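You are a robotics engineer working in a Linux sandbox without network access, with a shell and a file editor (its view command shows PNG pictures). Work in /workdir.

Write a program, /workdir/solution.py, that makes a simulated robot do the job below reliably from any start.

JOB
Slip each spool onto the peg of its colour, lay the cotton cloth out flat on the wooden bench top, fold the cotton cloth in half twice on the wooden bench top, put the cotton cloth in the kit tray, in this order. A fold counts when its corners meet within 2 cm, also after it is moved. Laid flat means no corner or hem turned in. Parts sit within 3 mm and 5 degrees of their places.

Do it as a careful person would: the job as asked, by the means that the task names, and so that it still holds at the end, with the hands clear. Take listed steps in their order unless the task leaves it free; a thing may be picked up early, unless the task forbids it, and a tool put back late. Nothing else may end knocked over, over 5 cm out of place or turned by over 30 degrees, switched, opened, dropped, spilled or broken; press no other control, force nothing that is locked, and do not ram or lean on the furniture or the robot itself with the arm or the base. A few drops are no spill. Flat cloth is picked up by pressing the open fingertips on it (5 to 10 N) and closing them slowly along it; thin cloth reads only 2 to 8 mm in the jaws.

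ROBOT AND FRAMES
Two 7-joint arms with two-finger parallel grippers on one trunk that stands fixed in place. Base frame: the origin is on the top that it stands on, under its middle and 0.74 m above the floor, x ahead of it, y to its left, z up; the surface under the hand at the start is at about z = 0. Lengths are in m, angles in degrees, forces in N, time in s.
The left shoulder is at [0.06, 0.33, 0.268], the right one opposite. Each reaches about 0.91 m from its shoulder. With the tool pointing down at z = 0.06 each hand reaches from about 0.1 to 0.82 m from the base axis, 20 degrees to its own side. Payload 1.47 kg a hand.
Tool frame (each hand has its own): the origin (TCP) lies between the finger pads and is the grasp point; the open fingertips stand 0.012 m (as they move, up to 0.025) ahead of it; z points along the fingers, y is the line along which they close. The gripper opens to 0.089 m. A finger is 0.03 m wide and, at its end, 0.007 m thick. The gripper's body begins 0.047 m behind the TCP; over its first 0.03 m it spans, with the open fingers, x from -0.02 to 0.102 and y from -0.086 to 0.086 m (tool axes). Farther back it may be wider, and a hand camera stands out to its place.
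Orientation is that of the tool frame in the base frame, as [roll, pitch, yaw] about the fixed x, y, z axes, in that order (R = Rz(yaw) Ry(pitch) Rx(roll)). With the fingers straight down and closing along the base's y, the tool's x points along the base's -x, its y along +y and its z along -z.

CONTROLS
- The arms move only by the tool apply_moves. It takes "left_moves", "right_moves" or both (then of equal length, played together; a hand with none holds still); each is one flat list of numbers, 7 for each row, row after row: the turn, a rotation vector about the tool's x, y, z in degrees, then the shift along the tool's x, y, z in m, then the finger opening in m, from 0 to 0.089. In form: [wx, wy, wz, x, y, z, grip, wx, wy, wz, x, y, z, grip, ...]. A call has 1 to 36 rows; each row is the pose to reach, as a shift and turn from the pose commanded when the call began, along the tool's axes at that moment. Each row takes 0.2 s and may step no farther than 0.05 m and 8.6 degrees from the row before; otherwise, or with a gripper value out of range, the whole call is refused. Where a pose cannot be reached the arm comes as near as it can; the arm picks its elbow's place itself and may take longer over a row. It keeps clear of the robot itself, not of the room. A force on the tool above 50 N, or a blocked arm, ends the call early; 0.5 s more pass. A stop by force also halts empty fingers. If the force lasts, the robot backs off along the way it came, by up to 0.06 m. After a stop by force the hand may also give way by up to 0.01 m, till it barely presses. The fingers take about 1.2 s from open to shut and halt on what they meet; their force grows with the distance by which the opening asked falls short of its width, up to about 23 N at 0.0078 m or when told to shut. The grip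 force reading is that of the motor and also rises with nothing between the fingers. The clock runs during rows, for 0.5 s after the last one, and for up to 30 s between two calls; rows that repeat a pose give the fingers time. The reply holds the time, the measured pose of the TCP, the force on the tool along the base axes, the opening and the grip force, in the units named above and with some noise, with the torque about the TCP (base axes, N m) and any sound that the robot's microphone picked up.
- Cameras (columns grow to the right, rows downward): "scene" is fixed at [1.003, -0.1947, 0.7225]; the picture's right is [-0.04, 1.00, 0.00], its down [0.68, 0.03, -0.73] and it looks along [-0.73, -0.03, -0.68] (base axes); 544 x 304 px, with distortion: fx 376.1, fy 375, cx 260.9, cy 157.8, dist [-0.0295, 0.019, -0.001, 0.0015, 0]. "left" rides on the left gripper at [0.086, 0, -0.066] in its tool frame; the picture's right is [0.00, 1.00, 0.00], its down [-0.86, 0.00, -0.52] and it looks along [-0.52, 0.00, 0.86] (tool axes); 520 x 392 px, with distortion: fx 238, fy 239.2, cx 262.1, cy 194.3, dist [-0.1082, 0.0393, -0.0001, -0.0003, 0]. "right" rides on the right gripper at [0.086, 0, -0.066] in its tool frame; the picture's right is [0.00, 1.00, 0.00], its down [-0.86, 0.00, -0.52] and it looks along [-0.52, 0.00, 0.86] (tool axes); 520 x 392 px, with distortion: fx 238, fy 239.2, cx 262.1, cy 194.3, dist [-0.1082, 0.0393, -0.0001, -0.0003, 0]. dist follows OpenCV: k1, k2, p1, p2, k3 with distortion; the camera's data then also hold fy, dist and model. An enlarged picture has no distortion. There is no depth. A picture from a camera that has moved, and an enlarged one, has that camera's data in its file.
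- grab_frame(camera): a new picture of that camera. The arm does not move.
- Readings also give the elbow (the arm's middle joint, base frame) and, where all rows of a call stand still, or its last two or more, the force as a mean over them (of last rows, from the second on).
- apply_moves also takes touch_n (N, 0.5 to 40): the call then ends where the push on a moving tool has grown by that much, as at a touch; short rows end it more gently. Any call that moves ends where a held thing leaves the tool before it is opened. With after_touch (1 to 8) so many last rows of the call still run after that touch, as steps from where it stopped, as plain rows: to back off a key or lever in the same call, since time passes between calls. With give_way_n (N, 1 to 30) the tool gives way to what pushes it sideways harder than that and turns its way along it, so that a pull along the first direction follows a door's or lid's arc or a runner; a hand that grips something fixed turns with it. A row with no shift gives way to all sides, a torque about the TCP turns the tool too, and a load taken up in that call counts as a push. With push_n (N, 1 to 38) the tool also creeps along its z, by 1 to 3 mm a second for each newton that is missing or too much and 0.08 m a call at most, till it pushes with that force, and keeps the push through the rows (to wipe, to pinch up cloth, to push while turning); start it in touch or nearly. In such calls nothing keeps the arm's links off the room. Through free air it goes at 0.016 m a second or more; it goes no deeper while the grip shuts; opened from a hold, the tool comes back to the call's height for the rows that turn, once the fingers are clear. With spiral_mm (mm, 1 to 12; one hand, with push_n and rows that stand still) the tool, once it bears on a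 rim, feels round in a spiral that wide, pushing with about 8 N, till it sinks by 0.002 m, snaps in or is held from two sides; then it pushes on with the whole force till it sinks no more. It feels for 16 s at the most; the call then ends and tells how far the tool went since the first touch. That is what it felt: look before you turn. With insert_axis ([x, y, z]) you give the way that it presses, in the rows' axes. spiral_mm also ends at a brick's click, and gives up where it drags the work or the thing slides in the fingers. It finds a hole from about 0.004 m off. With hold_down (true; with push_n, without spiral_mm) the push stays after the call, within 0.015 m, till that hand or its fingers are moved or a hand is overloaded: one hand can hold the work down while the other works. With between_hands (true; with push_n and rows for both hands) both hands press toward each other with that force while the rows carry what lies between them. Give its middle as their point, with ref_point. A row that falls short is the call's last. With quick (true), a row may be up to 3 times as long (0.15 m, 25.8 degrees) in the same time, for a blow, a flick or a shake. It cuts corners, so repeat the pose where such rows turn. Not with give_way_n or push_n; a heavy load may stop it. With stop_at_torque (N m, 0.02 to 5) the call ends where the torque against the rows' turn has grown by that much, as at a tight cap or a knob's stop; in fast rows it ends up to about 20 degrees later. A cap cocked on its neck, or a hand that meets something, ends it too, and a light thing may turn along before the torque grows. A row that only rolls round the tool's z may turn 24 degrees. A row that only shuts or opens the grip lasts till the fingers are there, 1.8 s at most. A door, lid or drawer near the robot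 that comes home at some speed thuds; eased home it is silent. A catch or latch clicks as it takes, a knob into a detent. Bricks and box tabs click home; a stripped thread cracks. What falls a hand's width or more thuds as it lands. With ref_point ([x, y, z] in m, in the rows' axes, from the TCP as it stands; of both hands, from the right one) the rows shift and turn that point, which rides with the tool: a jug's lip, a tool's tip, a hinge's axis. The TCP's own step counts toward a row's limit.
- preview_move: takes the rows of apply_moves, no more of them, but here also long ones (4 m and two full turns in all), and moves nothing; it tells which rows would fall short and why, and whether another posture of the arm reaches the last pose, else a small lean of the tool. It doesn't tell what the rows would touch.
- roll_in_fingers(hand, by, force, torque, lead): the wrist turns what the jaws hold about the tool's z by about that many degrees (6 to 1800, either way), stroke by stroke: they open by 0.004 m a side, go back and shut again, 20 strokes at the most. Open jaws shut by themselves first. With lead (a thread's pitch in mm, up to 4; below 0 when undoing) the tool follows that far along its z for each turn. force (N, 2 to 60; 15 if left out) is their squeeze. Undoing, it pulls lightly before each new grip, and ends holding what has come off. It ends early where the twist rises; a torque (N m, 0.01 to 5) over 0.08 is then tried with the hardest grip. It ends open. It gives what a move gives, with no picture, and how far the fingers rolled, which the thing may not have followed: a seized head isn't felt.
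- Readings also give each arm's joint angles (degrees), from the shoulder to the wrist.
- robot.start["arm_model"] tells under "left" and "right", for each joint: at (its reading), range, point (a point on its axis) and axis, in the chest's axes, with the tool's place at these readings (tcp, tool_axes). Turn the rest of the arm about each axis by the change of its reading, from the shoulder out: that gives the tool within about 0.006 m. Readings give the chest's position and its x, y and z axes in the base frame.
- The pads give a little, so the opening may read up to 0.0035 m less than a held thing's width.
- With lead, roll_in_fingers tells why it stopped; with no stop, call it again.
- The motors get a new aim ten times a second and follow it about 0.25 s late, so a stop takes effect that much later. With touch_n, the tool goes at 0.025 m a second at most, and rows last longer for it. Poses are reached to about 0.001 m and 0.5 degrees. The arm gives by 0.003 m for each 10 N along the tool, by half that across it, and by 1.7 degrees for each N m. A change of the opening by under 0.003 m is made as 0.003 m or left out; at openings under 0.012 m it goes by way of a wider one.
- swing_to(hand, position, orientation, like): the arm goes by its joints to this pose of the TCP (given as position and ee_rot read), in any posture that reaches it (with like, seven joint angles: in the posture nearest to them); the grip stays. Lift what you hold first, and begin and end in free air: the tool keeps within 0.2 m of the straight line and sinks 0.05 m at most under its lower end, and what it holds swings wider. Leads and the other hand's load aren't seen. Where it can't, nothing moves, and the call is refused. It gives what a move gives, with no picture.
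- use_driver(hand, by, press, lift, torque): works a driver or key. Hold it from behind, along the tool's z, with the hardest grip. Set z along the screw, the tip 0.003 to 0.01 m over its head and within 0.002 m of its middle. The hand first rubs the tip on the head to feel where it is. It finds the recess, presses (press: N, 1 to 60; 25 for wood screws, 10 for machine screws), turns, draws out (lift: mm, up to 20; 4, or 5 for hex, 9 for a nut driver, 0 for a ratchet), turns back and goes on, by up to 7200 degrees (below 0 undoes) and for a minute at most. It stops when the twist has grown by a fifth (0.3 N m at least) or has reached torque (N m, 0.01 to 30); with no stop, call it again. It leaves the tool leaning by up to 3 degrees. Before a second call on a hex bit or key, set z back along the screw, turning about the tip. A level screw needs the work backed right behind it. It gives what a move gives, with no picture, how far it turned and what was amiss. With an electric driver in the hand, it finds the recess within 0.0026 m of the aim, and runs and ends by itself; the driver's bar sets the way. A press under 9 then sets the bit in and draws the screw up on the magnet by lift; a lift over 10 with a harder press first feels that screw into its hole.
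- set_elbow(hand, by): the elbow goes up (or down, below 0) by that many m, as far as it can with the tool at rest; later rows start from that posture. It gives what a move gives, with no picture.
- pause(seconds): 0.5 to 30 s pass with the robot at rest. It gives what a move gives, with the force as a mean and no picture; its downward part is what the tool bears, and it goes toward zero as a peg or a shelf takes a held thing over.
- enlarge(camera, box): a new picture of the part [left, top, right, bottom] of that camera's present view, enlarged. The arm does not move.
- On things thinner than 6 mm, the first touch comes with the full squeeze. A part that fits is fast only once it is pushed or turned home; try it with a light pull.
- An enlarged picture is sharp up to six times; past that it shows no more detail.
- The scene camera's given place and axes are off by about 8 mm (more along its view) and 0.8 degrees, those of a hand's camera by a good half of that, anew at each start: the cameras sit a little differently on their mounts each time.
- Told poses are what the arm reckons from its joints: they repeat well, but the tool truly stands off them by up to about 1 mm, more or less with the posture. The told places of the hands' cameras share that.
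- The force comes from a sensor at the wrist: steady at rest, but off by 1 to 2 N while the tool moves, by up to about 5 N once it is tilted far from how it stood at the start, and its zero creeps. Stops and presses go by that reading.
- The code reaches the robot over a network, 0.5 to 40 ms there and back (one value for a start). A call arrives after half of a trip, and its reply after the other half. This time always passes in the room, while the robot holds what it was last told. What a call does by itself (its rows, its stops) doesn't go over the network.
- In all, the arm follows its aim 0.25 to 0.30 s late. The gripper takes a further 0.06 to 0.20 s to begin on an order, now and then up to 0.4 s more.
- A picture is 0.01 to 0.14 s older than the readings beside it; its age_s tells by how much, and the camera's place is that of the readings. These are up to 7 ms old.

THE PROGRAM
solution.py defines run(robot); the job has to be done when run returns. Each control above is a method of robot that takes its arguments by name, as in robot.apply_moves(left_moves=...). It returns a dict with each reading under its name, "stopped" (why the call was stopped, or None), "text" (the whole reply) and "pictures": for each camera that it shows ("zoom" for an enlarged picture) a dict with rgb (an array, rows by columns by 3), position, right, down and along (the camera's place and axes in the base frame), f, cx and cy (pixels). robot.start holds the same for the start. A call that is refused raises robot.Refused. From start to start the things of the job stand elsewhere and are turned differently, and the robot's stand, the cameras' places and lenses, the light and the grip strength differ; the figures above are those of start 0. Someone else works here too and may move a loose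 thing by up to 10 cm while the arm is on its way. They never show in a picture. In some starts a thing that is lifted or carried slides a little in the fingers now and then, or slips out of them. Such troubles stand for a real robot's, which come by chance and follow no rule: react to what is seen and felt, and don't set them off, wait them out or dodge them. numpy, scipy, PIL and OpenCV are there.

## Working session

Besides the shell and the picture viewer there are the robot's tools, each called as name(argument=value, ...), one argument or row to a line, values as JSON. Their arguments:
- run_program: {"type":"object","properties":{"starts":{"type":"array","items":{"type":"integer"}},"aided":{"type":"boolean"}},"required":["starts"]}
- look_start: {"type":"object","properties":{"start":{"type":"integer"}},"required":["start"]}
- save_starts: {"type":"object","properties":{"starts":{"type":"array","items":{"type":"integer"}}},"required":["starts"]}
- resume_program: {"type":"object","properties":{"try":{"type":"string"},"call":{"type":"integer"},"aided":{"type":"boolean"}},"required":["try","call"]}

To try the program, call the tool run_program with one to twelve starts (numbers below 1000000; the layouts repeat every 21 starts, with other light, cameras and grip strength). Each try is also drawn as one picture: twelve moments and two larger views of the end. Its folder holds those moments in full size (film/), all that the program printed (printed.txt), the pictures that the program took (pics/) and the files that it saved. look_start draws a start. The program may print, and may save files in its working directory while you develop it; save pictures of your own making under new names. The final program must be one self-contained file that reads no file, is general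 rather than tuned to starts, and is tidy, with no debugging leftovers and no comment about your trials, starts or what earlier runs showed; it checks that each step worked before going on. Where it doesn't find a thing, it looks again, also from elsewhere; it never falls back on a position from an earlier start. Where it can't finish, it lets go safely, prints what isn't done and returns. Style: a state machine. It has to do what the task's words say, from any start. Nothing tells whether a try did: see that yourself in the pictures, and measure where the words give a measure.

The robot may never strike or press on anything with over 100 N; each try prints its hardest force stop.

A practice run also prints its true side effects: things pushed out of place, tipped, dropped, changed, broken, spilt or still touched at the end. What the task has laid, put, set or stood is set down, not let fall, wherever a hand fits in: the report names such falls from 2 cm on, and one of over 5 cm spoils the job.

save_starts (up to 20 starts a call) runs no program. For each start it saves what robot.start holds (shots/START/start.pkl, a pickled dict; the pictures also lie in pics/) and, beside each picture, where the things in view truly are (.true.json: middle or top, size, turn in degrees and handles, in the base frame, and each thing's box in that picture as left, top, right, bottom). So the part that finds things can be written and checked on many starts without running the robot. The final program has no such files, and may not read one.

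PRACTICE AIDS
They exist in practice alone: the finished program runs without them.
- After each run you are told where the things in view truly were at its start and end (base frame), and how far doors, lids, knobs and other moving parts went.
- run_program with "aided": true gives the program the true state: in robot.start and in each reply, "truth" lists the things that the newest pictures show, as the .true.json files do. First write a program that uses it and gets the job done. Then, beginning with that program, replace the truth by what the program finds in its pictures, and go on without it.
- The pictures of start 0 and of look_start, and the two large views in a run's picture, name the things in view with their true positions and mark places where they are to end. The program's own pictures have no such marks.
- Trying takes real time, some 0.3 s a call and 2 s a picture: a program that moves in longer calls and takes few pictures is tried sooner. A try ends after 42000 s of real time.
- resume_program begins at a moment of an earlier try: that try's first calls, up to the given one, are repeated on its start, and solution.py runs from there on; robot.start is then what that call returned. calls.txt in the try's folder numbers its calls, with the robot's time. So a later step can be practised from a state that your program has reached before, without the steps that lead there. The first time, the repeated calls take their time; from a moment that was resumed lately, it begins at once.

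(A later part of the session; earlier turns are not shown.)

```bash
cd /workdir; cat src/g_cloth.py; sed -n 1,90p src/h_folds.py
```

```text
# ---------------------------------------------------------------- handling the cloth

def abreast(middle, heading, span, z, yaws, lean=(0, 0), splay=None, **more):
    """Waypoints for both hands, `span` apart along `heading` (from right to left); yaws count from that heading."""
    across = towards(heading)
    return {h: dict(p=[*(middle + SIDE[h] * across * span / 2), z], yaw=heading + yaws[h],
                    lean=np.array(lean) - SIDE[h] * (splay[h] if splay else 0) * across, **more) for h in HANDS}


def in_turn(*steps):
    return {hand: [step[hand] for step in steps] for hand in steps[0]}


def both(*ways):
    return {hand: list(ways) for hand in HANDS}


def at_height(way, z, **more):
    return dict(way, tip=[*way['tip'][:2], z], **more)


def leftwards(heading):
    """The heading square to this one that points to the left arm's side."""
    return wrap(heading + 90 if abs(wrap(heading)) <= 90 else heading - 90)


class Fingers:
    """Pinching cloth up from the bench, and letting go of it."""
    JAWS = 0.05
    ONE_LAYER = 0.0014

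    def __init__(self, rig, place):
        self.rig, self.place = rig, place

    def grips(self, hand, spot, closing, jaws=JAWS):
        """The ways to stand the open fingers on this spot, closing along this heading, each with its cost."""
        found, azimuth = [], self.rig.arm[hand].azimuth(spot)
        for yaw, lean in itertools.product((closing + 90, closing - 90), (0, 12, -12, 24, -24)):
            way = dict(tip=[*(spot + 0.008 * np.sign(lean) * towards(yaw)), 0.008], yaw=yaw, lean=lean * towards(yaw), grip=jaws)
            pose = self.rig.pose_at(hand, way)
            if self.rig.posture(hand, pose) is not None:
                found.append((abs(lean) / 12 + abs(wrap(yaw - azimuth - 180)) / 200, way))
        return sorted(found, key=lambda grip: grip[0])

    def stances(self, grips):
        """The safe ways to use one of these grips for each hand at once, the cheapest for each set of yaws."""
        found = {}
        for picks in sorted(itertools.product(*grips.values()), key=lambda picks: sum(cost for cost, _ in picks)):
            ways = {hand: way for hand, (_, way) in zip(grips, picks)}
            yaws = tuple(way['yaw'] for way in ways.values())
            state = yaws not in found and self.rig.stance(self.hover(ways))
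            if state and self.rig.can(self.descent(ways), state=state):
                found[yaws] = ways
        return list(found.values())

    @staticmethod
    def hover(ways):
        return {hand: at_height(way, 0.075, ease=True) for hand, way in ways.items()}

    @staticmethod
    def descent(ways):
        return {hand: [at_height(way, 0.022), way] for hand, way in ways.items()}

    def pinch(self, ways, deeper):
        """From above these waypoints, pinches the cloth up. A hand that stays empty tries again, shifted by `deeper`."""
        rig = self.rig
        for attempt in range(3):
            rig.go(self.descent(ways))
            rig.move({h: [dict(rows=5), dict(grip=0.0)] for h in ways}, push_n=7)
            if any(rig.width(h) > 0.018 for h in ways):
                rig.move({h: [dict(rows=2, grip=rig.width(h) * (rig.width(h) > 0.018)), dict(grip=0.0)] for h in ways}, push_n=7)
            rig.move({h: dict(by=[0, 0, 0.014], grip=0.0, rows=2) for h in ways})
            ways = {h: dict(way, tip=np.add(way['tip'], [*deeper[h], 0]), grip=way['grip'] + 0.006)
                    for h, way in ways.items() if rig.width(h) < self.ONE_LAYER}
            if not ways:
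                return
            rig.move({h: [dict(grip=way['grip']), at_height(way, 0.03)] for h, way in ways.items()})
        raise Trouble('the fingers did not get hold of the cloth')

    def check_hold(self, hands=HANDS):
        if any(self.rig.width(hand) < 0.001 for hand in hands):
            raise Trouble('the cloth slipped out of the fingers')

    def let_go(self, towards_place):
        """Lowers whatever cloth is still held onto the bench, opens the fingers and lifts the hands off."""
        rig = self.rig
        shut = [hand for hand in HANDS if rig.grip[hand] < 0.004]
        if shut:
            middle = np.mean([rig.position(hand) for hand in shut], axis=0)
            for share in (1, 0.5, 0) if middle[2] > 0.12 else ():
                ways = {h: [dict(by=[*(share * (towards_place - middle[:2])), 0], ease=True), dict(z=0.08, ease=True)] for h in shut}
                if rig.can(ways):
                    rig.move(ways)
                    break
            ways = {h: dict(z=0.034, step=0.005, ease=True) for h in shut}
            if rig.can(ways):
                rig.move(ways, touch_n=5)
            rig.move({hand: dict(grip=0.03, rows=2) for hand in shut})
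        rig.rise(HANDS, 0.12)


class Spreading:
    """Lays the cloth flat: hangs it from the two corners of a hem, draws it onto the bench and smooths those corners out."""
    TAUT = 0.327

    def __init__(self, rig, place, fingers):
        self.rig, self.place, self.fingers = rig, place, fingers
        self.lead = None

    def stations(self, heading):
        def cost(centres, turned):
            t, across = towards(turned), towards(leftwards(turned))
            strain = sum(weight * self.place.strain(hand, centres + s * t + SIDE[hand] * across * self.TAUT / 2)
                         for hand in HANDS for s, weight in ((-0.215, 0.5), (-0.147, 1), (0.147, 1)))
            return strain + 0.001 * abs(turned - heading) + 0.1 * np.linalg.norm(centres - [0.41, -0.07], axis=1)

        return self.place.stations(-0.205, 0.18, 0.18, heading + np.array([0, -8, 8, -15, 15, -25, 25]), cost)

    def home(self):
        stations = self.stations(0)
        if not stations:
            raise Trouble('no room for the cloth on the bench')
        return stations[0][0]

    @staticmethod
    def spot(corner, first):
        """Where to pinch the first or second corner of a hem, and the heading from there out over the hem."""
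        bisector, turn = bearing(corner.inward + corner.onward), 45 if first else -45
        inset = 0.014 if corner.clean > 0.4 else 0.022
        return corner.place + inset * towards(bisector - turn) + (Fingers.JAWS / 2 + 0.005) * towards(bisector + turn), bisector + turn + 180

    def spread(self, cloth):
        """Lays the cloth by its likeliest hem; if both hands cannot get at that, draws one corner nearer."""
        def worth(hem):
            outward = -perp(unit(hem[2].place - hem[1].place))
            return hem[0] - (0 if self.lead is None else 0.2 * outward @ self.lead)

        hems = sorted(cloth.hems(), key=worth, reverse=True)
        for hem in hems[:3]:
            if worth(hem) > worth(hems[0]) - 0.5 and self.lay_by(*hem[1:]):
                return True
        home, pulls = self.home(), []
        if hems:
            ends = self.share_out(*hems[0][1:])[1]
            for hand in sorted(HANDS, key=lambda h: -self.awkward(h, ends[h][0].place)):
                pulls.append((*ends[hand], home + [-0.04, 0.14 * SIDE[hand]]))
        pulls += [(corner, True, home) for corner in sorted(cloth.corners(), key=lambda corner: -corner.clean)]
        if not any(self.draw(*pull) for pull in pulls):
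            raise Trouble('no corner of the cloth is in reach')
        return False

    def awkward(self, hand, place):
        return self.place.strain(hand, place, 0.26, 0.6) + self.place.strain(OTHER[hand], place, 0.28, np.inf)

    @staticmethod
    def share_out(a, b):
        """The heading to lay the cloth in so that this hem leads, and the corner for each hand."""
        if b.place[1] > a.place[1]:
            return 0, dict(left=(b, False), right=(a, True))
        return 180, dict(left=(a, True), right=(b, False))

    def lay_by(self, a, b):
        rig, fingers = self.rig, self.fingers
        base_heading, ends = self.share_out(a, b)
        spots = {hand: self.spot(*ends[hand]) for hand in HANDS}
        span = np.clip(dist(spots['left'][0], spots['right'][0]), 0.19, 0.29)
        stances = fingers.stances({hand: fingers.grips(hand, *spots[hand]) for hand in HANDS})
        for (centre, heading), ways in itertools.product(self.stations(base_heading)[:10], stances):
            across, t = leftwards(heading), towards(heading)
            yaws = {h: ways[h]['yaw'] + heading - spots[h][1] - across for h in HANDS}
            hang = in_turn({h: dict(z=0.1, grip=0.0, ease=True) for h in HANDS}, abreast(centre - 0.06 * t, across, span, 0.375, yaws, ease=True))
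            stretch = {'left': dict(by=[*((0.345 - span) * towards(across)), 0], ease=True)}
            off = both(dict(grip=0.02, by=[*(0.008 * t), 0.002], rows=2), dict(by=[0, 0, 0.04]), dict(z=0.11, lean=(0, 0), ease=True))
            if rig.reach(fingers.hover(ways), fingers.descent(ways), hang, stretch, self.lay_path(centre, heading, yaws, self.TAUT), off):
                break
        else:
            return False
        fingers.pinch(ways, {h: 0.005 * unit(corner.inward + corner.onward) for h, (corner, _) in ends.items()})
        rig.go(hang)
        for force in (1.2, 2.5):
            fingers.check_hold()
            if span < 0.3:
                rig.move({'left': dict(by=[*((0.345 - span) * towards(across)), 0], ease=True)}, touch_n=force)
                span = dist(rig.position('left'), rig.position('right'))
        rig.go(self.lay_path(centre, heading, yaws, span - 0.003))
        rig.move(off)
        self.place.cloth_at, self.lead = centre, t
        return True

    @staticmethod
    def lay_path(centre, heading, yaws, span):
        def at(s, z, lean, **more):
            return abreast(centre + s * towards(heading), leftwards(heading), span, z, yaws, lean * towards(heading), ease=True, **more)

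        return in_turn(at(-0.215, 0.365, 0, step=0.025), at(-0.215, 0.365, 0, rows=6), at(-0.195, 0.335, 0, step=0.02),
                       at(-0.145, 0.305, 0, step=0.025), at(0.1, 0.075, 22, step=0.035), at(0.1, 0.028, 22, step=0.02))

    def draw(self, corner, first, target):
        """Draws a corner towards the target with one hand."""
        rig, fingers = self.rig, self.fingers
        inward = unit(corner.inward + corner.onward)
        spots = [self.spot(corner, first), self.spot(corner, not first), (corner.place + 0.03 * inward, bearing(inward) + 90)]
        t = unit(target - corner.place)
        end = corner.place + t * np.clip(0.6 * dist(target, corner.place), 0.1, 0.28)
        turn = np.clip(wrap(bearing(t) - bearing(-inward)), -50, 50)
        options = [(cost + 0.5 * rank, hand, way) for rank, spot in enumerate(spots) for hand in HANDS for cost, way in fingers.grips(hand, *spot)]
        for (_, hand, way), share in itertools.product(sorted(options, key=lambda option: option[0]), (1, 0)):
            yaw = way['yaw'] + share * turn
            path = {hand: [dict(z=0.07, grip=0.0, step=0.02, ease=True),
                           dict(p=[*(end - 0.04 * t), 0.07], yaw=yaw, lean=(0, 0), step=0.025, ease=True),
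                           dict(p=[*end, 0.031], step=0.02, ease=True)]}
            if self.place.alone(hand, fingers.hover({hand: way})[hand], fingers.descent({hand: way}), path):
                fingers.pinch({hand: way}, {hand: 0.005 * inward})
                rig.go(path)
                rig.move({hand: [dict(grip=0.025, rows=2), dict(z=0.11, ease=True)]})
                self.place.cloth_at, self.lead = (self.place.cloth_at + end) / 2, None
                return True
        return False

    def smooth(self, cloth):
        """Slides the leading corners to where they belong. Returns False if the cloth does not lie well enough for that."""
        rig, frame = self.rig, cloth.frame()
        if frame is None:
            return False
        corners, gaps = frame
        order = np.argsort(corners @ self.lead)
        rear = dict(zip(('right', 'left'), sorted(corners[order[:2]], key=lambda corner: corner[1])))
        across = unit(rear['left'] - rear['right'])
        t = unit(sum(way * np.sign(way @ self.lead) for way in (perp(across), cloth.stripes(cloth.centre, 0.15)[0])))
        ideal = {h: rear[h] + SIZE * t for h in HANDS}
        real = {h: cloth.outline[np.linalg.norm(cloth.outline - ideal[h], axis=1).argmin()] for h in HANDS}
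        if gaps[order[:2]].max() > 0.012 or dist(*rear.values()) < 0.335 or max(dist(real[h], ideal[h]) for h in HANDS) > 0.085:
            return False
        starts = {h: real[h] - 0.013 * t - 0.016 * SIDE[h] * across for h in HANDS}
        slides = {h: ideal[h] - real[h] + 0.005 * t + 0.004 * SIDE[h] * across for h in HANDS}
        slide = {h: [dict(rows=4), dict(by=[*slides[h], 0], step=0.008, rows=3)] for h in HANDS}
        off = both(dict(by=[0, 0, 0.02]), dict(z=0.11, ease=True))
        for turns in itertools.product((0, 180, 90, -90), repeat=2):
            ways = {}
            for h, turn in zip(HANDS, turns):
                yaw = bearing(-t * np.sign(t[0])) + turn
                leans = [rig.arm[h].ease(np.array([*spot, 0.03, yaw, 0, 0, 0]), 21)[4:6] for spot in (starts[h], starts[h] + slides[h])]
                ways[h] = dict(tip=[*starts[h], 0.007], yaw=yaw, lean=max(leans, key=np.linalg.norm), grip=0.006, step=0.03)
            if rig.reach(Fingers.hover(ways), Fingers.descent(ways), slide, off):
                rig.go(Fingers.descent(ways))
                rig.move(slide, push_n=4)
                rig.move(off)
                return True
        return False


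def square_to(lead, heading):
    """Of the two headings square to `lead`, the one nearer to `heading`."""
    return heading + wrap(2 * (lead + 90 - heading)) / 2


class Folding:
    """Folds the cloth by pinching it up along its middle line and drawing the hanging halves onto the bench, crease first.

    For the second fold the hands stand back to back: the left one near the first crease, the right one near the open hems.
    A profile lists the distance still to go, the height and the share of the final lean.
    """
    FIRST = [(0.235, 0.195, 0), (0.145, 0.168, 0), (0.085, 0.125, 0.3), (0.015, 0.048, 1), (0, 0.028, 1)]
    SECOND = [(0.285, 0.195, 0), (0.15, 0.156, 0), (0.1, 0.132, 0.15), (0.045, 0.085, 0.6), (0.015, 0.051, 1), (0, 0.031, 1)]
    FROM_HEMS = dict(left=0.137, right=0.024)
    SPLAY = dict(left=11, right=3)
    BACK_TO_BACK = dict(left=180, right=0)
    ALL_LAYERS = (0.0028, 0.009)

    def __init__(self, rig, place, fingers):
        self.rig, self.place, self.fingers = rig, place, fingers
        self.lead = self.across = self.crest = self.closed_corner = None

    @staticmethod
    def lay_path(middle, heading, span, yaws, end, lead, profile, lean, splay=None):
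        """One stage that lifts the cloth and turns it square to `lead`, and one that lays it down."""
        t, turned = towards(lead), square_to(lead, heading)
        start, top = end - profile[0][0] * t, profile[0][1] + 0.015
        carry = [abreast(middle + (start - middle) * share ** 2, heading + (turned - heading) * share, span, top, yaws,
                         splay=splay, grip=0.0, step=0.028, ease=not splay) for share in np.linspace(0, 1, 2 + int(abs(turned - heading) / 15))]
        lay = [abreast(end - s * t, turned, span, z, yaws, -lean * share * t, splay, step=0.022, ease=not splay and not share, rows=1 if k else 5)
               for k, (s, z, share) in enumerate(profile)]
        return in_turn(*carry), in_turn(*lay)

    def first(self, cloth, corners):
        """Folds the flat cloth across its stripes."""
        rig, fingers = self.rig, self.fingers
        run = cloth.stripes(cloth.centre, 0.12)[0]
        middles = (corners + np.roll(corners, 1, axis=0)) / 2
        right, left = sorted(max((middles[::2], middles[1::2]), key=lambda ends: abs((ends[0] - ends[1]) @ perp(run))), key=lambda end: end[1])
        across, middle, span = unit(left - right), (left + right) / 2, dist(left, right) - 0.032
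        heading = bearing(across)
        stances = fingers.stances({h: fingers.grips(h, middle + SIDE[h] * across * span / 2, heading + 90, 0.045) for h in HANDS})
        for centre, lead, lean, ways in ((*station, lean, ways) for station in self.first_stations(heading) for lean in (20, 10) for ways in stances):
            t, yaws = towards(lead), {h: ways[h]['yaw'] - heading for h in HANDS}
            carry, lay = self.lay_path(middle, heading, span - 0.003, yaws, centre + t * SIZE / 4, lead, self.FIRST, lean)
            off = both(dict(grip=0.02), dict(by=[*(0.035 * t), 0.008], rows=3), dict(z=0.12, lean=(0, 0), ease=True))
            if rig.reach(fingers.hover(ways), fingers.descent(ways), carry, lay, off):
                break
        else:
            raise Trouble('no way to make the first fold')
        self.crest = stripe_crest(cloth.view, middle, across)
        fingers.pinch(ways, {h: -0.004 * SIDE[h] * across for h in HANDS})
        rig.go(carry)
        fingers.check_hold()
        rig.go(lay)
        rig.move(off)
        self.place.cloth_at, self.lead, self.across = centre, t, towards(square_to(lead, heading))

    def first_stations(self, heading):
        """Places and headings for the halved cloth from which the second fold can be made, even if it lies a little off."""
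        def cost(centres, lead):
            t, across = towards(lead), towards(square_to(lead, heading))
            strain = sum(self.place.strain(h, centres + s * t + SIDE[h] * 0.16 * across, 0.27) for h in HANDS for s in (-0.147, 0.089))
            return strain + sum(self.place.strain(h, centres, 0.46, 0.6) for h in HANDS) + 0.002 * abs(lead - 68)

        def workable(centre, lead):
            ways = self.astride(centre - towards(lead) * (SIZE / 4 + 0.01), lead - 4)
            state = self.rig.stance(self.hover(ways))
            return state and any(self.rig.can(*stages, state=state) for _, stages in self.second_plans(ways, state))

        stations = self.place.stations(-0.165, 0.1, 0.185, range(44, 117, 8), cost)
        return (station for station in stations if workable(*station))

    def astride(self, hem, heading):
        """Waypoints for the open fingers on the line that runs from this point of the open hems to the crease."""
        return {h: dict(tip=[*(hem + self.FROM_HEMS[h] * towards(heading)), 0.006], yaw=heading + self.BACK_TO_BACK[h],
                        lean=-SIDE[h] * self.SPLAY[h] * towards(heading), grip=OPEN) for h in HANDS}

    @staticmethod
    def hover(ways):
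        return {h: dict(way, tip=[*(way['tip'][:2] - 0.015 * towards(way['yaw'])), 0.075], lean=way['lean'] + 2 * towards(way['yaw']))
                for h, way in ways.items()}

    def second_stages(self, ways, centre, lead, lean):
        """The stages of the second fold: down, lift, lay, off."""
        left, right = (np.array(ways[h]['tip'][:2]) - 0.0245 * np.radians(ways[h]['lean']) for h in HANDS)
        heading = bearing(left - right)
        across = towards(square_to(lead, heading))
```

```bash
cd /workdir; cat src/i_job.py dev/e25.py dev/resume.py dev/hooks.py dev/fake.py dev/build.sh
```

```text
# ---------------------------------------------------------------- the state machine

class Job:
    """Each state is a method that does one step and returns the name of the next state."""
    LIMITS = dict(survey=3, mount_spools=8, inspect=40, spread=9, smooth=9, fold_once=4, fold_twice=7, stow=4, finish=2)

    def __init__(self, robot):
        self.rig = Rig(robot)
        self.place = Workplace(self.rig)
        self.fingers = Fingers(self.rig, self.place)
        self.spreading, self.folding, self.stowing = (part(self.rig, self.place, self.fingers) for part in (Spreading, Folding, Stowing))
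        self.visits = collections.Counter()
        self.cloth = self.corners = None
        self.folds, self.smooths_left, self.failures = 0, 0, 0
        self.done = dict.fromkeys(('spools on their pegs', 'cloth folded twice', 'cloth in the tray'), False)

    def survey(self):
        self.place.survey(aside=0.03 * (self.visits['survey'] - 1))
        return 'mount_spools'

    def mount_spools(self):
        self.place.see_tray()
        tray = self.place.tray
        self.done['spools on their pegs'] = len(tray.filled) == len(tray.pegs)
        if self.done['spools on their pegs']:
            return 'inspect'
        if not tray.loose:
            raise Trouble('a spool is missing')
        spools = Spools(self.rig, self.place)
        while tray.loose:
            spools.mount(tray.loose.pop(0))
        return 'mount_spools'

    def inspect(self):
        """Looks at the cloth, checks the step before and picks the next one."""
        lead = self.folding.lead if self.folds else self.spreading.lead
        self.cloth = self.place.see_cloth((0.25, 0.24, 0.17)[self.folds], None if lead is None else bearing(lead))
        shape = [((0.341, 0.38), (0.341, 0.38), 0.009), ((0.16, 0.195), (0.335, 0.38), 0.016), ((0.14, 0.21), (0.14, 0.21), 0.035)][self.folds]
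        self.corners = self.cloth.rectangle(*shape)
        if self.corners is None or self.failures >= 3:
            if self.folds:
                self.folds, self.spreading.lead = 0, self.folding.lead
            self.done['cloth folded twice'] = False
            return 'smooth' if self.smooths_left else 'spread'
        self.smooths_left = 0
        if self.folds < 2:
            return ('fold_once', 'fold_twice')[self.folds]
        self.done['cloth folded twice'] = True
        self.done['cloth in the tray'] = self.place.tray.distance(self.cloth.outline).max() == 0
        return 'finish' if self.done['cloth in the tray'] else 'stow'

    def spread(self):
        self.failures = 0
        self.smooths_left = 2 if self.spreading.spread(self.cloth) else 0
        return 'inspect'

    def smooth(self):
        self.smooths_left -= 1
        if self.spreading.smooth(self.cloth):
            return 'inspect'
        self.smooths_left = 0
        return 'spread'

    def fold_once(self):
        self.folding.first(self.cloth, self.corners)
        self.folds, self.failures = 1, 0
        return 'inspect'

    def fold_twice(self):
        self.folding.second(self.corners)
        self.folds, self.failures = 2, 0
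        return 'inspect'

    def stow(self):
        self.folding.closed_corner = self.stowing.stow(self.cloth, self.corners, self.folding.closed_corner)
        return 'inspect'

    def finish(self):
        self.rig.reach({hand: self.place.parked(hand) for hand in HANDS})
        return None

    def recover(self, state):
        """Lets go of what is held, and returns the state to go on with."""
        self.failures += 1
        with contextlib.suppress(Trouble):
            if state in ('survey', 'mount_spools'):
                self.failures = 0
                self.rig.rise(HANDS, 0.13)
            else:
                self.fingers.let_go(self.spreading.home())
        return state if state in ('survey', 'mount_spools', 'finish') else 'inspect'

    def run(self):
        state = 'survey'
        while state and self.visits[state] < self.LIMITS[state]:
            self.visits[state] += 1
            try:
                state = getattr(self, state)()
            except Trouble as trouble:
                print(f'{state}: {trouble}')
                state = self.recover(state)
        missing = [part for part, done in self.done.items() if not done]
        print('Not done: ' + ', '.join(missing) if missing else 'The job is done.')


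def run(robot):
    Job(robot).run()


def sideways(hand, spot, grip, tilt=52, roll=0.0, toe=0.0, **more):
    yaw, lean = -SIDE[hand] * (roll + toe), tilt * towards(-SIDE[hand] * (90 + toe))
    return dict(p=spot - finger_reach(0) * tool_axes(yaw, *lean)[:, 2], yaw=yaw, lean=lean, grip=grip, **more)
_posture = Rig.posture
def feel_front(job):
    rig, place = job.rig, job.place
    way = dict(tip=[place.front + 0.04, -0.3, 0.08], yaw=180, lean=(6, 0), grip=0.0)
    down = {'right': at_height(way, -0.015)}
    if not place.alone('right', way, down): raise Trouble('no way to the edge')
    rig.go(down); rig.move({'right': dict(by=[-0.06, 0, 0], step=0.004)}, touch_n=3)
    x = rig.position('right')[0] + (-0.0 - rig.position('right')[2]) * np.tan(np.radians(6)) - 0.015
    log('FRONT', mm(place.front), round(x, 4))
    rig.go({'right': [dict(by=[0.02, 0, 0]), dict(z=0.1)]})
def fold1(job, corners, crease):
    rig, fingers, F = job.rig, job.fingers, job.folding
    middles = (corners + np.roll(corners, 1, axis=0)) / 2
    for right, left in (sorted(max((middles[::2], middles[1::2]), key=lambda e: abs(e[0][k] - e[1][k])), key=lambda e: e[k] * (2 * k - 1)) for k in (0, 1)):
        across, middle, span = unit(left - right), (left + right) / 2, dist(left, right) - 0.032
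        hd = bearing(across) % 360; end = np.array([job.place.front - 0.19, crease]); t = towards(90)
        for ways in fingers.stances({h: fingers.grips(h, middle + SIDE[h] * across * span / 2, hd + 90, 0.045) for h in HANDS}):
            yaws = {h: ways[h]['yaw'] - hd for h in HANDS}
            carry, lay = F.lay_path(middle, hd + 1e-3, span - 0.003, yaws, end, 90 - 1e-3 * 0, F.FIRST, 10)
            off = both(dict(grip=0.02), dict(by=[*(0.035 * t), 0.008], rows=3), dict(z=0.12, lean=(0, 0), ease=True))
            if rig.reach(fingers.hover(ways), fingers.descent(ways), carry, lay, off):
                fingers.pinch(ways, {h: -0.004 * SIDE[h] * across for h in HANDS})
                rig.go(carry); rig.go(lay); rig.move(off); return
            log('NO', hd, yaws, Dev.why)
    raise Trouble('no fold 1')
def ends(job, fake, guess):
    if fake: return guess
    c = job.place.see_cloth(0.24, 0).frame()[0]; c = c[np.argsort(c[:, 0])]
    r = [dict(zip(('right', 'left'), sorted(p, key=lambda x: x[1]))) for p in (c[:2], c[2:])]
    log('ENDS', [{h: mm(x[h]) for h in HANDS} for x in r]); show('ends'); return r
def run(robot):
    pkl = '/workdir/runs/027_start29/k136_inspect0_right.pkl'; fake = type(robot).__name__ == 'Fake'
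    if fake:
        d = pickle.load(open(pkl, 'rb')); robot.r.update(d['r']); robot.start.update(d['r'])
    job = resumed(robot, pkl); rig, place = job.rig, job.place; eyes = place.eyes
    def pic(name, heights=(-0.03, 0.04), half=0.05): snap(name, {h: (rig.position(h) + 0.02 * rig.axes(h)[:, 2])[:2] for h in HANDS}, half, HANDS, heights=heights)
    try:
        feel_front(job); F = place.front = 0.6195; crease = 0.02
        fold1(job, np.array([[193, 121], [191, -233], [548, -240], [546, 110]]) / 1000, crease)
        place.cloth_at = np.array([F - 0.19, crease - 0.089]); Dev.tag = 'half'
        rear, near = ends(job, fake, [dict(left=np.array([x, crease]), right=np.array([x, crease - 0.178])) for x in (F - 0.367, F - 0.012)])
        mid = (near['left'] + near['right']) / 2; s = unit(mid - (rear['left'] + rear['right']) / 2); turn = -bearing(s)
        way = dict(tip=[*(mid - 0.065 * s), 0.011], yaw=180 - turn, grip=OPEN)
        if not place.alone('right', at_height(way, 0.075), Fingers.descent({'right': way})): raise Trouble('no press')
        rig.go(Fingers.descent({'right': way})); shift = F + 0.012 - mid[0]
        rig.move({'right': [dict(rows=5), dict(by=[shift, 0.065 * np.radians(-turn) * 0, 0], yaw=180, step=0.006), dict(rows=2)]}, push_n=5); scene('slide', [F, mid[1]], 0.1, 0)
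        rig.move({'right': [dict(by=[0.012, 0, 0], step=0.006), dict(rows=2)]}, push_n=5); scene('slide', [F, mid[1]], 0.1, 0)
        rig.go({'right': [dict(by=[0, 0, 0.02]), dict(z=0.12)]})
        place.cloth_at += [shift + 0.012, 0]; Dev.tag = 'slid'
        rear, near = ends(job, fake, [{h: x[h] + [shift + 0.012, 0] for h in HANDS} for x in (rear, near)])
        DEEP = 0.022
        at = {h: np.array([F + 0.0175, near[h][1] - SIDE[h] * DEEP, 0.003]) for h in HANDS}
        def pose(dx, dy, z, grip, **more): return {h: sideways(h, at[h] + [dx, SIDE[h] * dy, z], grip, toe=6, **more) for h in HANDS}
        hover = pose(0.03, 0.05, 0.07, 0.07)
        enter = in_turn(pose(0.015, 0.035, -0.008, 0.07), pose(0, 0.03, -0.008, 0.07, step=0.01), pose(0, 0, -0.008, 0.07, step=0.012))
        shut = in_turn(pose(0, 0, 0, 0.03, rows=5), pose(0, 0, 0, 0.0))
        def over(shares):
            ways = []
            for k in shares:
                z = np.interp(k, [0, 0.06, 0.5, 0.56, 0.94, 1], [0.003, 0.02, 0.162, 0.162, 0.04, 0.017])
                ways.append({h: sideways(h, np.r_[at[h][:2] + k * (rear[h] + [0.009, -SIDE[h] * (DEEP + 0.003)] - at[h][:2]), z], 0.0,
                                         tilt=52 + 12 * np.sin(np.pi * k) - 4 * k, roll=180 * k, toe=6 * (1 - k), step=0.018) for h in HANDS})
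            return in_turn(*ways)
        off = {h: [dict(grip=0.012), dict(by=[0, SIDE[h] * 0.035, 0.012], step=0.01), dict(by=[0, SIDE[h] * 0.01, 0.07])] for h in HANDS}
        first, last = [0.06, 0.2, 0.35, 0.5], [0.56, 0.7, 0.82]
        if not rig.reach(hover, enter, shut, over(first + last + [0.94, 1]), off):
            st = rig.stance(hover); log('hover', bool(st), Dev.why)
            for k, g in enumerate((enter, shut, over(first), over(last), over([0.94, 1]), off)):
                st = rig.can(g, state=st); log(k, Dev.why if not st else {h: st[h][1].round().tolist() for h in HANDS})
                if not st: break
            raise Trouble('no fold 2')
        rig.go(enter); pic('enter'); scene('enter', [F, mid[1]], 0.13, 0); rig.move(shut); pic('shut'); scene('shut', [F, mid[1]], 0.13, 0)
        rig.go(over(first)); scene('over1', [F - 0.17, mid[1]], 0.2, 0.08)
        rig.go(over(last)); snap('over2', rear, 0.08); scene('over2', [F - 0.25, mid[1]], 0.2, 0.03)
        rig.go(over([0.94, 1])); pic('down', (0, 0.04)); rig.move(off)
        Dev.tag = 'done'; place.cloth_at = np.array([F - 0.245, mid[1]])
        if not fake: place.see_cloth(0.17, 0); show('done')
    except Trouble as e:
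        log('TROUBLE', e, [f'{x.name}:{x.lineno}' for x in traceback.extract_tb(e.__traceback__)[1:]], Dev.why)


def resumed(robot, pkl):
    """A Job for a resumed try, with what the earlier try had found."""
    d = pickle.load(open(pkl, 'rb')); s0 = pickle.load(open(f'/workdir/shots/{START}/start.pkl', 'rb')) if START < 40 else None
    for k in ('arm_model', 'chest position'):
        if k not in robot.start: robot.start[k] = s0[k]
    if 'left_position' not in robot.start: robot.start.update(d['r'])
    job = Dev.job = Job(robot); place = job.place
    line = [l for l in open(os.path.dirname(pkl) + '/log.txt') if l.startswith('SURVEY')][0].split()
    place.front, job.rig.right_edge = int(line[2]) / 1000, int(line[4]) / 1000
    import glob
    for h in HANDS:
        x = pickle.load(open(sorted(glob.glob(os.path.dirname(pkl) + f'/k*_{h}.pkl'))[-1], 'rb'))
        place.eyes.fix[h], place.eyes.wood[h] = x['fix'], x['wood']
        place.eyes.wide(h)
    line = [l for l in open(os.path.dirname(pkl) + '/log.txt') if l.startswith('SPOOLS')][-1]
    pegs = np.array(eval(line.split('pegs')[1])) / 1000
    centre = np.array(eval([l for l in open(os.path.dirname(pkl) + '/log.txt') if l.startswith('SURVEY')][0].split('tray')[1].split('cloth')[0])) / 1000
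    place.tray = Tray(pegs, list(COLOURS), centre - pegs.mean(0))
    job.rig.things = np.vstack([Rig.POLE, place.tray.balls()])
    return job
def snap(tag, centre, half=0.06, hands=HANDS, heights=(0, 0.06)):
    Dev.tag = tag
    for h in hands:
        c = centre[h] if isinstance(centre, dict) else centre
        Dev.job.place.eyes.close(h, np.array(c), half, heights)
    show(tag)
def scene(tag, centre, half=0.2, z=0.05):
    rig = Dev.job.rig; p = pickle.load(open(f'/workdir/shots/{START % 21}/start.pkl', 'rb'))['pictures']['scene']
    q = View(p, np.eye(3), np.ones(3)).project([[*centre, z]])[0]; w = half * 376 / 0.9
    box = [int(np.clip(q[0] - w, 0, 544 - 2 * w)), int(np.clip(q[1] - w * 0.56, 0, 304 - 1.12 * w))]; box += [int(box[0] + 2 * w), int(box[1] + 1.12 * w)]
    if type(rig.robot).__name__ == 'Fake': return
    pic = rig.call('enlarge', camera='scene', box=box)['pictures']['zoom']
    pickle.dump(dict(pic=pic, cam='scene', truth=Dev.truth, r={}), open(f'k{Dev.n:03d}_{tag}_scene.pkl', 'wb')); show(tag)


# ---- development hooks (not part of the final program)
import os, pickle, time, traceback
START = int(os.getcwd().split('start')[-1].split('_')[0])
_LOG = open('log.txt', 'w')
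def log(*a): print(' '.join(map(str, a)).replace('np.float64', '').replace('np.', ''), file=_LOG, flush=True)
def print(*a, **k):
    import builtins
    builtins.print(*a, **(k or dict(file=_LOG, flush=True)))
def mm(x): return np.round(np.asarray(x, float) * 1000).astype(int).tolist()
class Dev: t = 0; n = 0; truth = None; t0 = time.time(); tag = ''; job = None; why = None; cloth = None
def tcloth(): return Dev.cloth
def tspread():
    c = np.array(Dev.cloth['own_corners']); d = sorted(dist(a, b) for i, a in enumerate(c) for b in c[:i]); return mm([d[1], d[-1]])
def show(tag=''):
    c = tcloth()
    if c: log('TRUE', tag, 'call', Dev.n, mm(c['own_corners']), 'open', c['lies_open'], 'top', c['top_z'], 'spread', tspread())
_call = Rig.call
def _logged(self, control, **kw):
    r = _call(self, control, **kw)
    Dev.n += 1
    if r.get('truth'):
        Dev.truth = r['truth']; Dev.cloth = next((t for t in Dev.truth if 'cloth' in t['name'] and 'own_corners' in t), Dev.cloth)
    if 'left_position' in r and not r.get('pictures'):
        opt = ' '.join(f'{k}={v}' for k, v in kw.items() if k not in ('left_moves', 'right_moves', 'like', 'position', 'orientation', 'hand', 'insert_axis'))
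        Dev.t = r['time_s']
        for h in HANDS:
            if h + '_moves' in kw or kw.get('hand') == h:
                log(f"  [{Dev.n}] t={r['time_s']} {h[0]}{' swing' * (control == 'swing_to')} p={self.position(h).round(4).tolist()} o={[round(x) for x in self.pose(h)[3:6]]} F={r[h+'_force']} w={self.width(h)} gf={self.squeeze(h)} j={[round(x) for x in self.joints(h)]} {opt} {'STOP '+r['stopped'][:110] if r['stopped'] else ''}")
        if 'spiral_mm' in kw: log('   TEXT', r.get('text', '')[-300:].replace('\n', ' '))
    return r
Rig.call = _logged
_view = Eyes._view
def _view2(self, hand, picture):
    v = _view(self, hand, picture)
    if type(self.rig.robot).__name__ != 'Fake' or os.environ.get('KEEP'):
        pickle.dump(dict(pic=picture, cam=hand, truth=Dev.truth, wood=v.wood, fix=self.fix[hand], r={k: x for k, x in self.rig.now.items() if k not in ('pictures', 'truth', 'text', 'arm_model')}), open(f"k{Dev.n:03d}_{Dev.tag}_{hand}.pkl", 'wb'))
    return v
Eyes._view = _view2
_inv, _gap = Arm.inverse, Rig.gap
def _inv2(self, q, position, rot, **k):
    r = _inv(self, q, position, rot, **k)
    if r is None: Dev.why = ('IK', self.hand, np.round(position, 3).tolist(), np.round(rot[:, 2], 2).tolist(), np.round(q).tolist())
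    return r
def _gap2(self, balls):
    v = _gap(self, balls)
    if v < 0:
        R = Arm.RADII; D = np.linalg.norm(balls['left'][:, None] - balls['right'], axis=2) - R[:, None] - R
        Dev.why = ('gap', round(v, 3), 'arms', round(D.min(), 3), [int(i) for i in np.unravel_index(D.argmin(), D.shape)], 'wall', [round((b[:, 0] - R).min() - Rig.REAR_LIMIT, 3) for b in balls.values()], [b[-1].round(2).tolist() for b in balls.values()])
    return v
Arm.inverse, Rig.gap = _inv2, _gap2
def _state(name):
    f = getattr(Job, name)
    def g(self):
        Dev.job = self; Dev.tag = name + (str(self.folds) if name == 'inspect' else ''); c0 = time.process_time()
        log('STATE', name, 't', Dev.t, 'real', round(time.time() - Dev.t0))
        if name in globals().get('STOP_AT', ()) or time.time() - Dev.t0 > globals().get('MAX_REAL', 5400): return None
        try:
            r = f(self)
        except Trouble as e:
            log('TROUBLE', e, [f'{x.name}:{x.lineno}' for x in traceback.extract_tb(e.__traceback__)[1:]], Dev.why); show('trouble'); raise
        except Exception:
            log('CRASH', traceback.format_exc()); raise
        if name == 'survey':
            p = self.place; log('SURVEY', 'front', mm(p.front), 'right', mm(self.rig.right_edge), 'tray', mm(p.tray.centre), 'cloth', mm(p.cloth_at), {h: (mm(x[:3]), np.degrees(x[3:]).round(2).tolist()) for h, x in p.eyes.fix.items()})
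        if name == 'mount_spools': log('SPOOLS', [(mm(t['centre']), t['tilt']) for t in Dev.truth or [] if 'spool' in t['name']], 'filled', self.place.tray.filled, 'pegs', mm(list(self.place.tray.pegs.values())))
        if name == 'inspect':
            c = self.cloth; fr = c.frame()
            log('SEEN', Dev.tag, 'area', round(c.area / SIZE ** 2, 3), 'cut', int(c.cut.sum()), fr and ('corners', mm(fr[0]), 'sides', mm(np.linalg.norm(fr[0] - np.roll(fr[0], 1, 0), axis=1)), 'gaps', mm(fr[1])), '->', r); show(Dev.tag)
        if time.process_time() - c0 > 5: log('  cpu', round(time.process_time() - c0))
        return r
    setattr(Job, name, g)
for _n in Job.LIMITS: _state(_n)
def _trace(cls, name, say):
    f = getattr(cls, name)
    def g(self, *a, **k):
        try: r = f(self, *a, **k)
        except Trouble: log(name.upper(), 'failed', say(self, None, *a, **k)); raise
        log(name.upper(), say(self, r, *a, **k)); return r
    setattr(cls, name, g)
_w = lambda s: [(s.rig.width(h), s.rig.squeeze(h)) for h in HANDS]
_trace(Fingers, 'pinch', lambda s, r, ways, d: ({h: (mm(w['tip'][:2]), round(w['yaw']), np.round(w['lean']).tolist()) for h, w in ways.items()}, _w(s)))
_trace(Spreading, 'lay_by', lambda s, r, a, b: (r, mm(a.place), round(a.clean, 2), mm(b.place), round(b.clean, 2), r and (mm(s.place.cloth_at), round(bearing(s.lead)))))
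_trace(Spreading, 'draw', lambda s, r, c, f, t: (r, mm(c.place), round(c.clean, 2), mm(t)))
_trace(Spreading, 'smooth', lambda s, r, c: r)
_trace(Folding, 'first', lambda s, r, *a: (mm(s.place.cloth_at), s.lead is not None and round(bearing(s.lead)), s.crest and round(s.crest * 1000, 1)))
_trace(Folding, 'gather', lambda s, r, ways: ({h: np.round(np.array(w['tip'][:2]) * 1000, 1).tolist() for h, w in ways.items()}, _w(s)))
_trace(Folding, 'second', lambda s, r, *a: (mm(s.place.cloth_at), s.lead is not None and round(bearing(s.lead)), s.closed_corner is not None and round(bearing(s.closed_corner))))
_trace(Stowing, 'stow', lambda s, r, *a: (r is not None and round(bearing(r)), mm(s.place.tray.bay), round(bearing(s.place.tray.along))))
_trace(Spools, 'slip_on', lambda s, r, peg, tilt: (r, np.round(peg * 1000, 1).tolist(), tilt, round(s.height(), 4)))
# kinematic stand-in for the robot with a crude renderer and a scripted cloth, to catch errors offline
import pickle,numpy as np,json,glob,os,sys,cv2
from scipy.spatial.transform import Rotation
from world import world
WOOD=np.array([205.,171,140]); HANDS=('left','right')
def tinted(t,g): return WOOD*g*np.exp([t[0],0,t[1]])
def tw(a): return np.array([np.cos(np.radians(a)),np.sin(np.radians(a))])
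def perp(v): return np.array([-v[1],v[0]])
def unit(v): return v/np.linalg.norm(v)
class Fake:
    class Refused(Exception): pass
    def __init__(s,n,ns):
        s.start=pickle.load(open(f'/workdir/shots/{n}/start.pkl','rb')); s.ns=ns; s.w=w=world(n); s.rng=np.random.default_rng(n)
        s.r=dict(s.start); s.r['pictures']={}
        s.arm={h:ns['Arm'](h,s.start['arm_model'][h],np.array(s.start['chest position'])) for h in HANDS}
        t=cv2.GaussianBlur(s.rng.normal(size=(1200,1200)).astype(np.float32),(0,0),2.0); s.tex=1+0.035*t/t.std()
        u=tw(w['yaw']); v=perp(u); s.cols=list(ns['COLOURS'].values())
        s.pegs=[w['tray']+0.1275*v+a*u for a in (.09,.03,-.03,-.09)]
        sp=[]
        for p in w['spools']:
            if all(np.linalg.norm(np.subtract(p,q))>0.02 for q in sp): sp.append(np.array(p))
        s.spools=sp; s.held={h:None for h in HANDS}; s.lays=0; s.closed={}
        c=np.array(w['cloth']['own_corners'])[:,:2]; s.hem(c[2],c[3],0.13); s.log=[]
    def hem(s,a,b,depth):
        e=unit(b-a); n=perp(e); s.poly=np.array([a,b,b+n*0.06,(a+b)/2+n*depth*0.8,a+n*0.06]); s.origin=(a+b)/2; s.e=e
    def rect(s,c,t,L,W,e,origin):
        p=perp(t); s.poly=np.array([c+t*L/2*i+p*W/2*j for i,j in ((1,-1),(1,1),(-1,1),(-1,-1))]); s.e=e; s.origin=origin
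    def R(s,h): return Rotation.from_euler('xyz',s.r[h+'_ee_rot'],degrees=True).as_matrix()
    def P(s,h): return np.array(s.r[h+'_position'])
    def _set(s,h,p,R,q):
        s.r[h+'_position']=list(p); s.r[h+'_ee_rot']=list(Rotation.from_matrix(R).as_euler('xyz',degrees=True)); s.r[h+'_joint angles']=list(q)
    def swing_to(s,hand,position,orientation,like):
        s._set(hand,position,Rotation.from_euler('xyz',orientation,degrees=True).as_matrix(),like); s.r['time_s']=round(s.r['time_s']+3.5,1); return dict(s.r)
    def apply_moves(s,left_moves=None,right_moves=None,**o):
        tag=s.ns['Dev'].tag; before={h:(s.P(h),s.R(h)) for h in HANDS}; released=[]
        if left_moves and right_moves: assert len(left_moves)==len(right_moves)
        for h,m in (('left',left_moves),('right',right_moves)):
            if m is None: continue
            m=np.array(m).reshape(-1,7); p0=s.P(h); R0=s.R(h); q=np.array(s.r[h+'_joint angles']); pp,Rp=p0,R0; assert len(m)<=36
            if tag=='spread' and h=='left' and o.get('touch_n',9)<2: m=m.copy(); d=np.linalg.norm(p0-s.P('right')); m[:,3:6]*=(0.329-d)/(0.345-d)
            for row in m:
                p=p0+R0@row[3:6]; R=R0@Rotation.from_rotvec(row[:3],degrees=True).as_matrix()
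                assert np.linalg.norm(p-pp)<=0.05 and s.ns['turn_between'](R,Rp)<=8.6,('row too long',np.linalg.norm(p-pp),s.ns['turn_between'](R,Rp))
                q2=s.arm[h].inverse(q,p,R,steps=30,spare=0); q=q if q2 is None else q2; pp,Rp=p,R
            s._set(h,p,R,q); g=m[-1,6]; pad=(p+0.012*R[:,2])
            if g==0 and s.held[h] is None:
                k=[i for i,x in enumerate(s.spools) if np.linalg.norm(x-pad[:2])<0.01]
                s.held[h]=k[0] if k and tag=='mount_spools' else 'cloth'; s.closed[h]=pad[:2]
            elif g>0.01 and s.held[h] is not None:
                if s.held[h]=='cloth': released.append(h)
                else: s.spools[s.held[h]]=(before[h][0]+0.012*before[h][1][:,2])[:2]
                s.held[h]=None
            s.r[h+'_width']=g if s.held[h] is None else 0.004 if s.held[h]=='cloth' else 0.033; s.r[h+'_gripper_force']=22 if g==0 else 0
            if tag=='smooth' and 'push_n' in o and h=='left': c,t=s.flat; s.rect(c,t,0.355,0.355,perp(t),c)
        if released:
            mid=np.mean([before[h][0][:2] for h in released],axis=0); lean=unit(sum(before[h][1][:2,2] for h in released)+1e-9)
            e=unit(before['left'][0][:2]-before['right'][0][:2]); t=perp(e)*np.sign(perp(e)@lean)
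            if tag=='spread' and len(released)==2:
                s.lays+=1; c=mid-0.1*t; s.flat=c,t; s.rect(c-0.018*t,t,0.319,0.355,e,c)
                if s.lays<int(os.environ.get('LAYS',1)): p=s.poly; s.poly=np.array([p[0],p[1]-0.06*perp(t),p[1]-0.06*t,p[2],p[3]])
            elif tag=='spread':
                a,b=s.poly[:2].copy(); d=mid-s.closed[released[0]]; near=np.linalg.norm(a-s.closed[released[0]])<np.linalg.norm(b-s.closed[released[0]])
                if near: a=a+d; b=a+unit(b-a)*min(np.linalg.norm(b-a),0.28)
                else: b=b+d; a=b+unit(a-b)*min(np.linalg.norm(b-a),0.28)
                s.hem(a,b,0.16)
            elif tag=='fold_once': t=-t; c=mid-0.088*t; s.rect(c,t,0.177,0.355,e*np.sign(s.e@(s.closed['left']-s.closed['right'])),c)
            elif tag=='fold_twice':
                t=s.ns['Dev'].job.folding.lead; c=mid-0.082*t+0.009*e; s.rect(c,t,0.177,0.177,t,c)
            elif tag=='stow':
                d=s.ns['Dev'].job.place.tray.bay; t=tw(s.w['yaw']); s.rect(d,t,0.177,0.177,t,d)
        s.r['time_s']=round(s.r['time_s']+0.5+0.2*(len(left_moves or right_moves)//7),1); return dict(s.r)
    def pause(s,seconds): return dict(s.r)
    def camera(s,h):
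        R=s.R(h); return dict(position=s.P(h)+R@[0.086,0,-0.066],right=R@[0,1,0.],down=R@[-0.8562,0,-0.5167],along=R@[-0.5167,0,0.8562],f=238.,cx=262.1,cy=194.3)
    def render(s,c):
        X,Y=np.meshgrid((np.arange(520)-c['cx'])/c['f'],(np.arange(392)-c['cy'])/c['f']); ray=X[...,None]*c['right']+Y[...,None]*c['down']+c['along']
        k=-1/np.minimum(ray[...,2:],-1e-3); at=lambda z:c['position'][:2]+ray[...,:2]*k*(c['position'][2]-z)
        p=at(0); on=(p[...,0]<s.w['front']+0.011)&(p[...,1]>s.w['right']-0.015); q=np.where(on[...,None],p,at(-0.74)); q=((q+1.2)/0.002).astype(np.float32)
        im=cv2.remap(s.tex,q[...,0],q[...,1],cv2.INTER_LINEAR,borderMode=cv2.BORDER_WRAP)[...,None]*WOOD
        def disc(x,r,z,col):
            d=at(z)-x; im[d[...,0]**2+d[...,1]**2<r*r]=col
        for x,col in zip(s.pegs,s.cols): disc(x,0.021,0.007,tinted(col,0.5))
        p=at(0.003); inside=np.zeros(p.shape[:2],bool)
        for a,b in zip(s.poly,np.roll(s.poly,-1,0)):
            inside^=((a[1]>p[...,1])!=(b[1]>p[...,1]))&(p[...,0]<(b[0]-a[0])*(p[...,1]-a[1])/(b[1]-a[1]+1e-12)+a[0])
        white=np.cos(2*np.pi*((p-s.origin)@s.e-0.0045)/0.0236)>0.75
        im[inside]=tinted((-0.45,0.65),0.55); im[inside&white]=tinted((-0.2,0.25),1.1)
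        for i,x in enumerate(s.spools):
            if i in s.held.values(): continue
            for z in (0.008,0.016,0.024,0.032,0.04): disc(x,0.015,z,tinted(s.cols[i],0.5))
            disc(x,0.017,0.048,tinted((-0.1,0.02),1.2)); disc(x,0.005,0.048,WOOD*0.3)
        return dict(c,rgb=np.clip(cv2.GaussianBlur(im,(0,0),0.6)-4,0,255).astype(np.uint8))
    def grab_frame(s,camera): return dict(stopped=None,pictures={camera:s.render(s.camera(camera))})
    def enlarge(s,camera,box):
        c=s.camera(camera); k=520/(box[2]-box[0])/1.07; assert min(box)>=0 and box[2]<=520 and box[3]<=392
        c.update(f=238*k,cx=260+(c['cx']-(box[0]+box[2])/2)*k,cy=196+(c['cy']-(box[1]+box[3])/2)*k); return dict(stopped=None,pictures={'zoom':s.render(c)})
def load(n,path='/workdir/solution.py'):
    os.makedirs(f'/tmp/start{n}',exist_ok=True); os.chdir(f'/tmp/start{n}')
    ns={}; exec(compile(open(path).read(),path,'exec'),ns); return ns
#!/bin/bash
# build.sh        -> dev/try.py (with hooks) ; build.sh dev -> solution.py with hooks ; build.sh final -> solution.py without
cd /workdir; cat src/*.py dev/hooks.py $2 > dev/try.py
[ "$1" = dev ] && cp dev/try.py solution.py
[ "$1" = final ] && cat src/*.py > solution.py
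true
```

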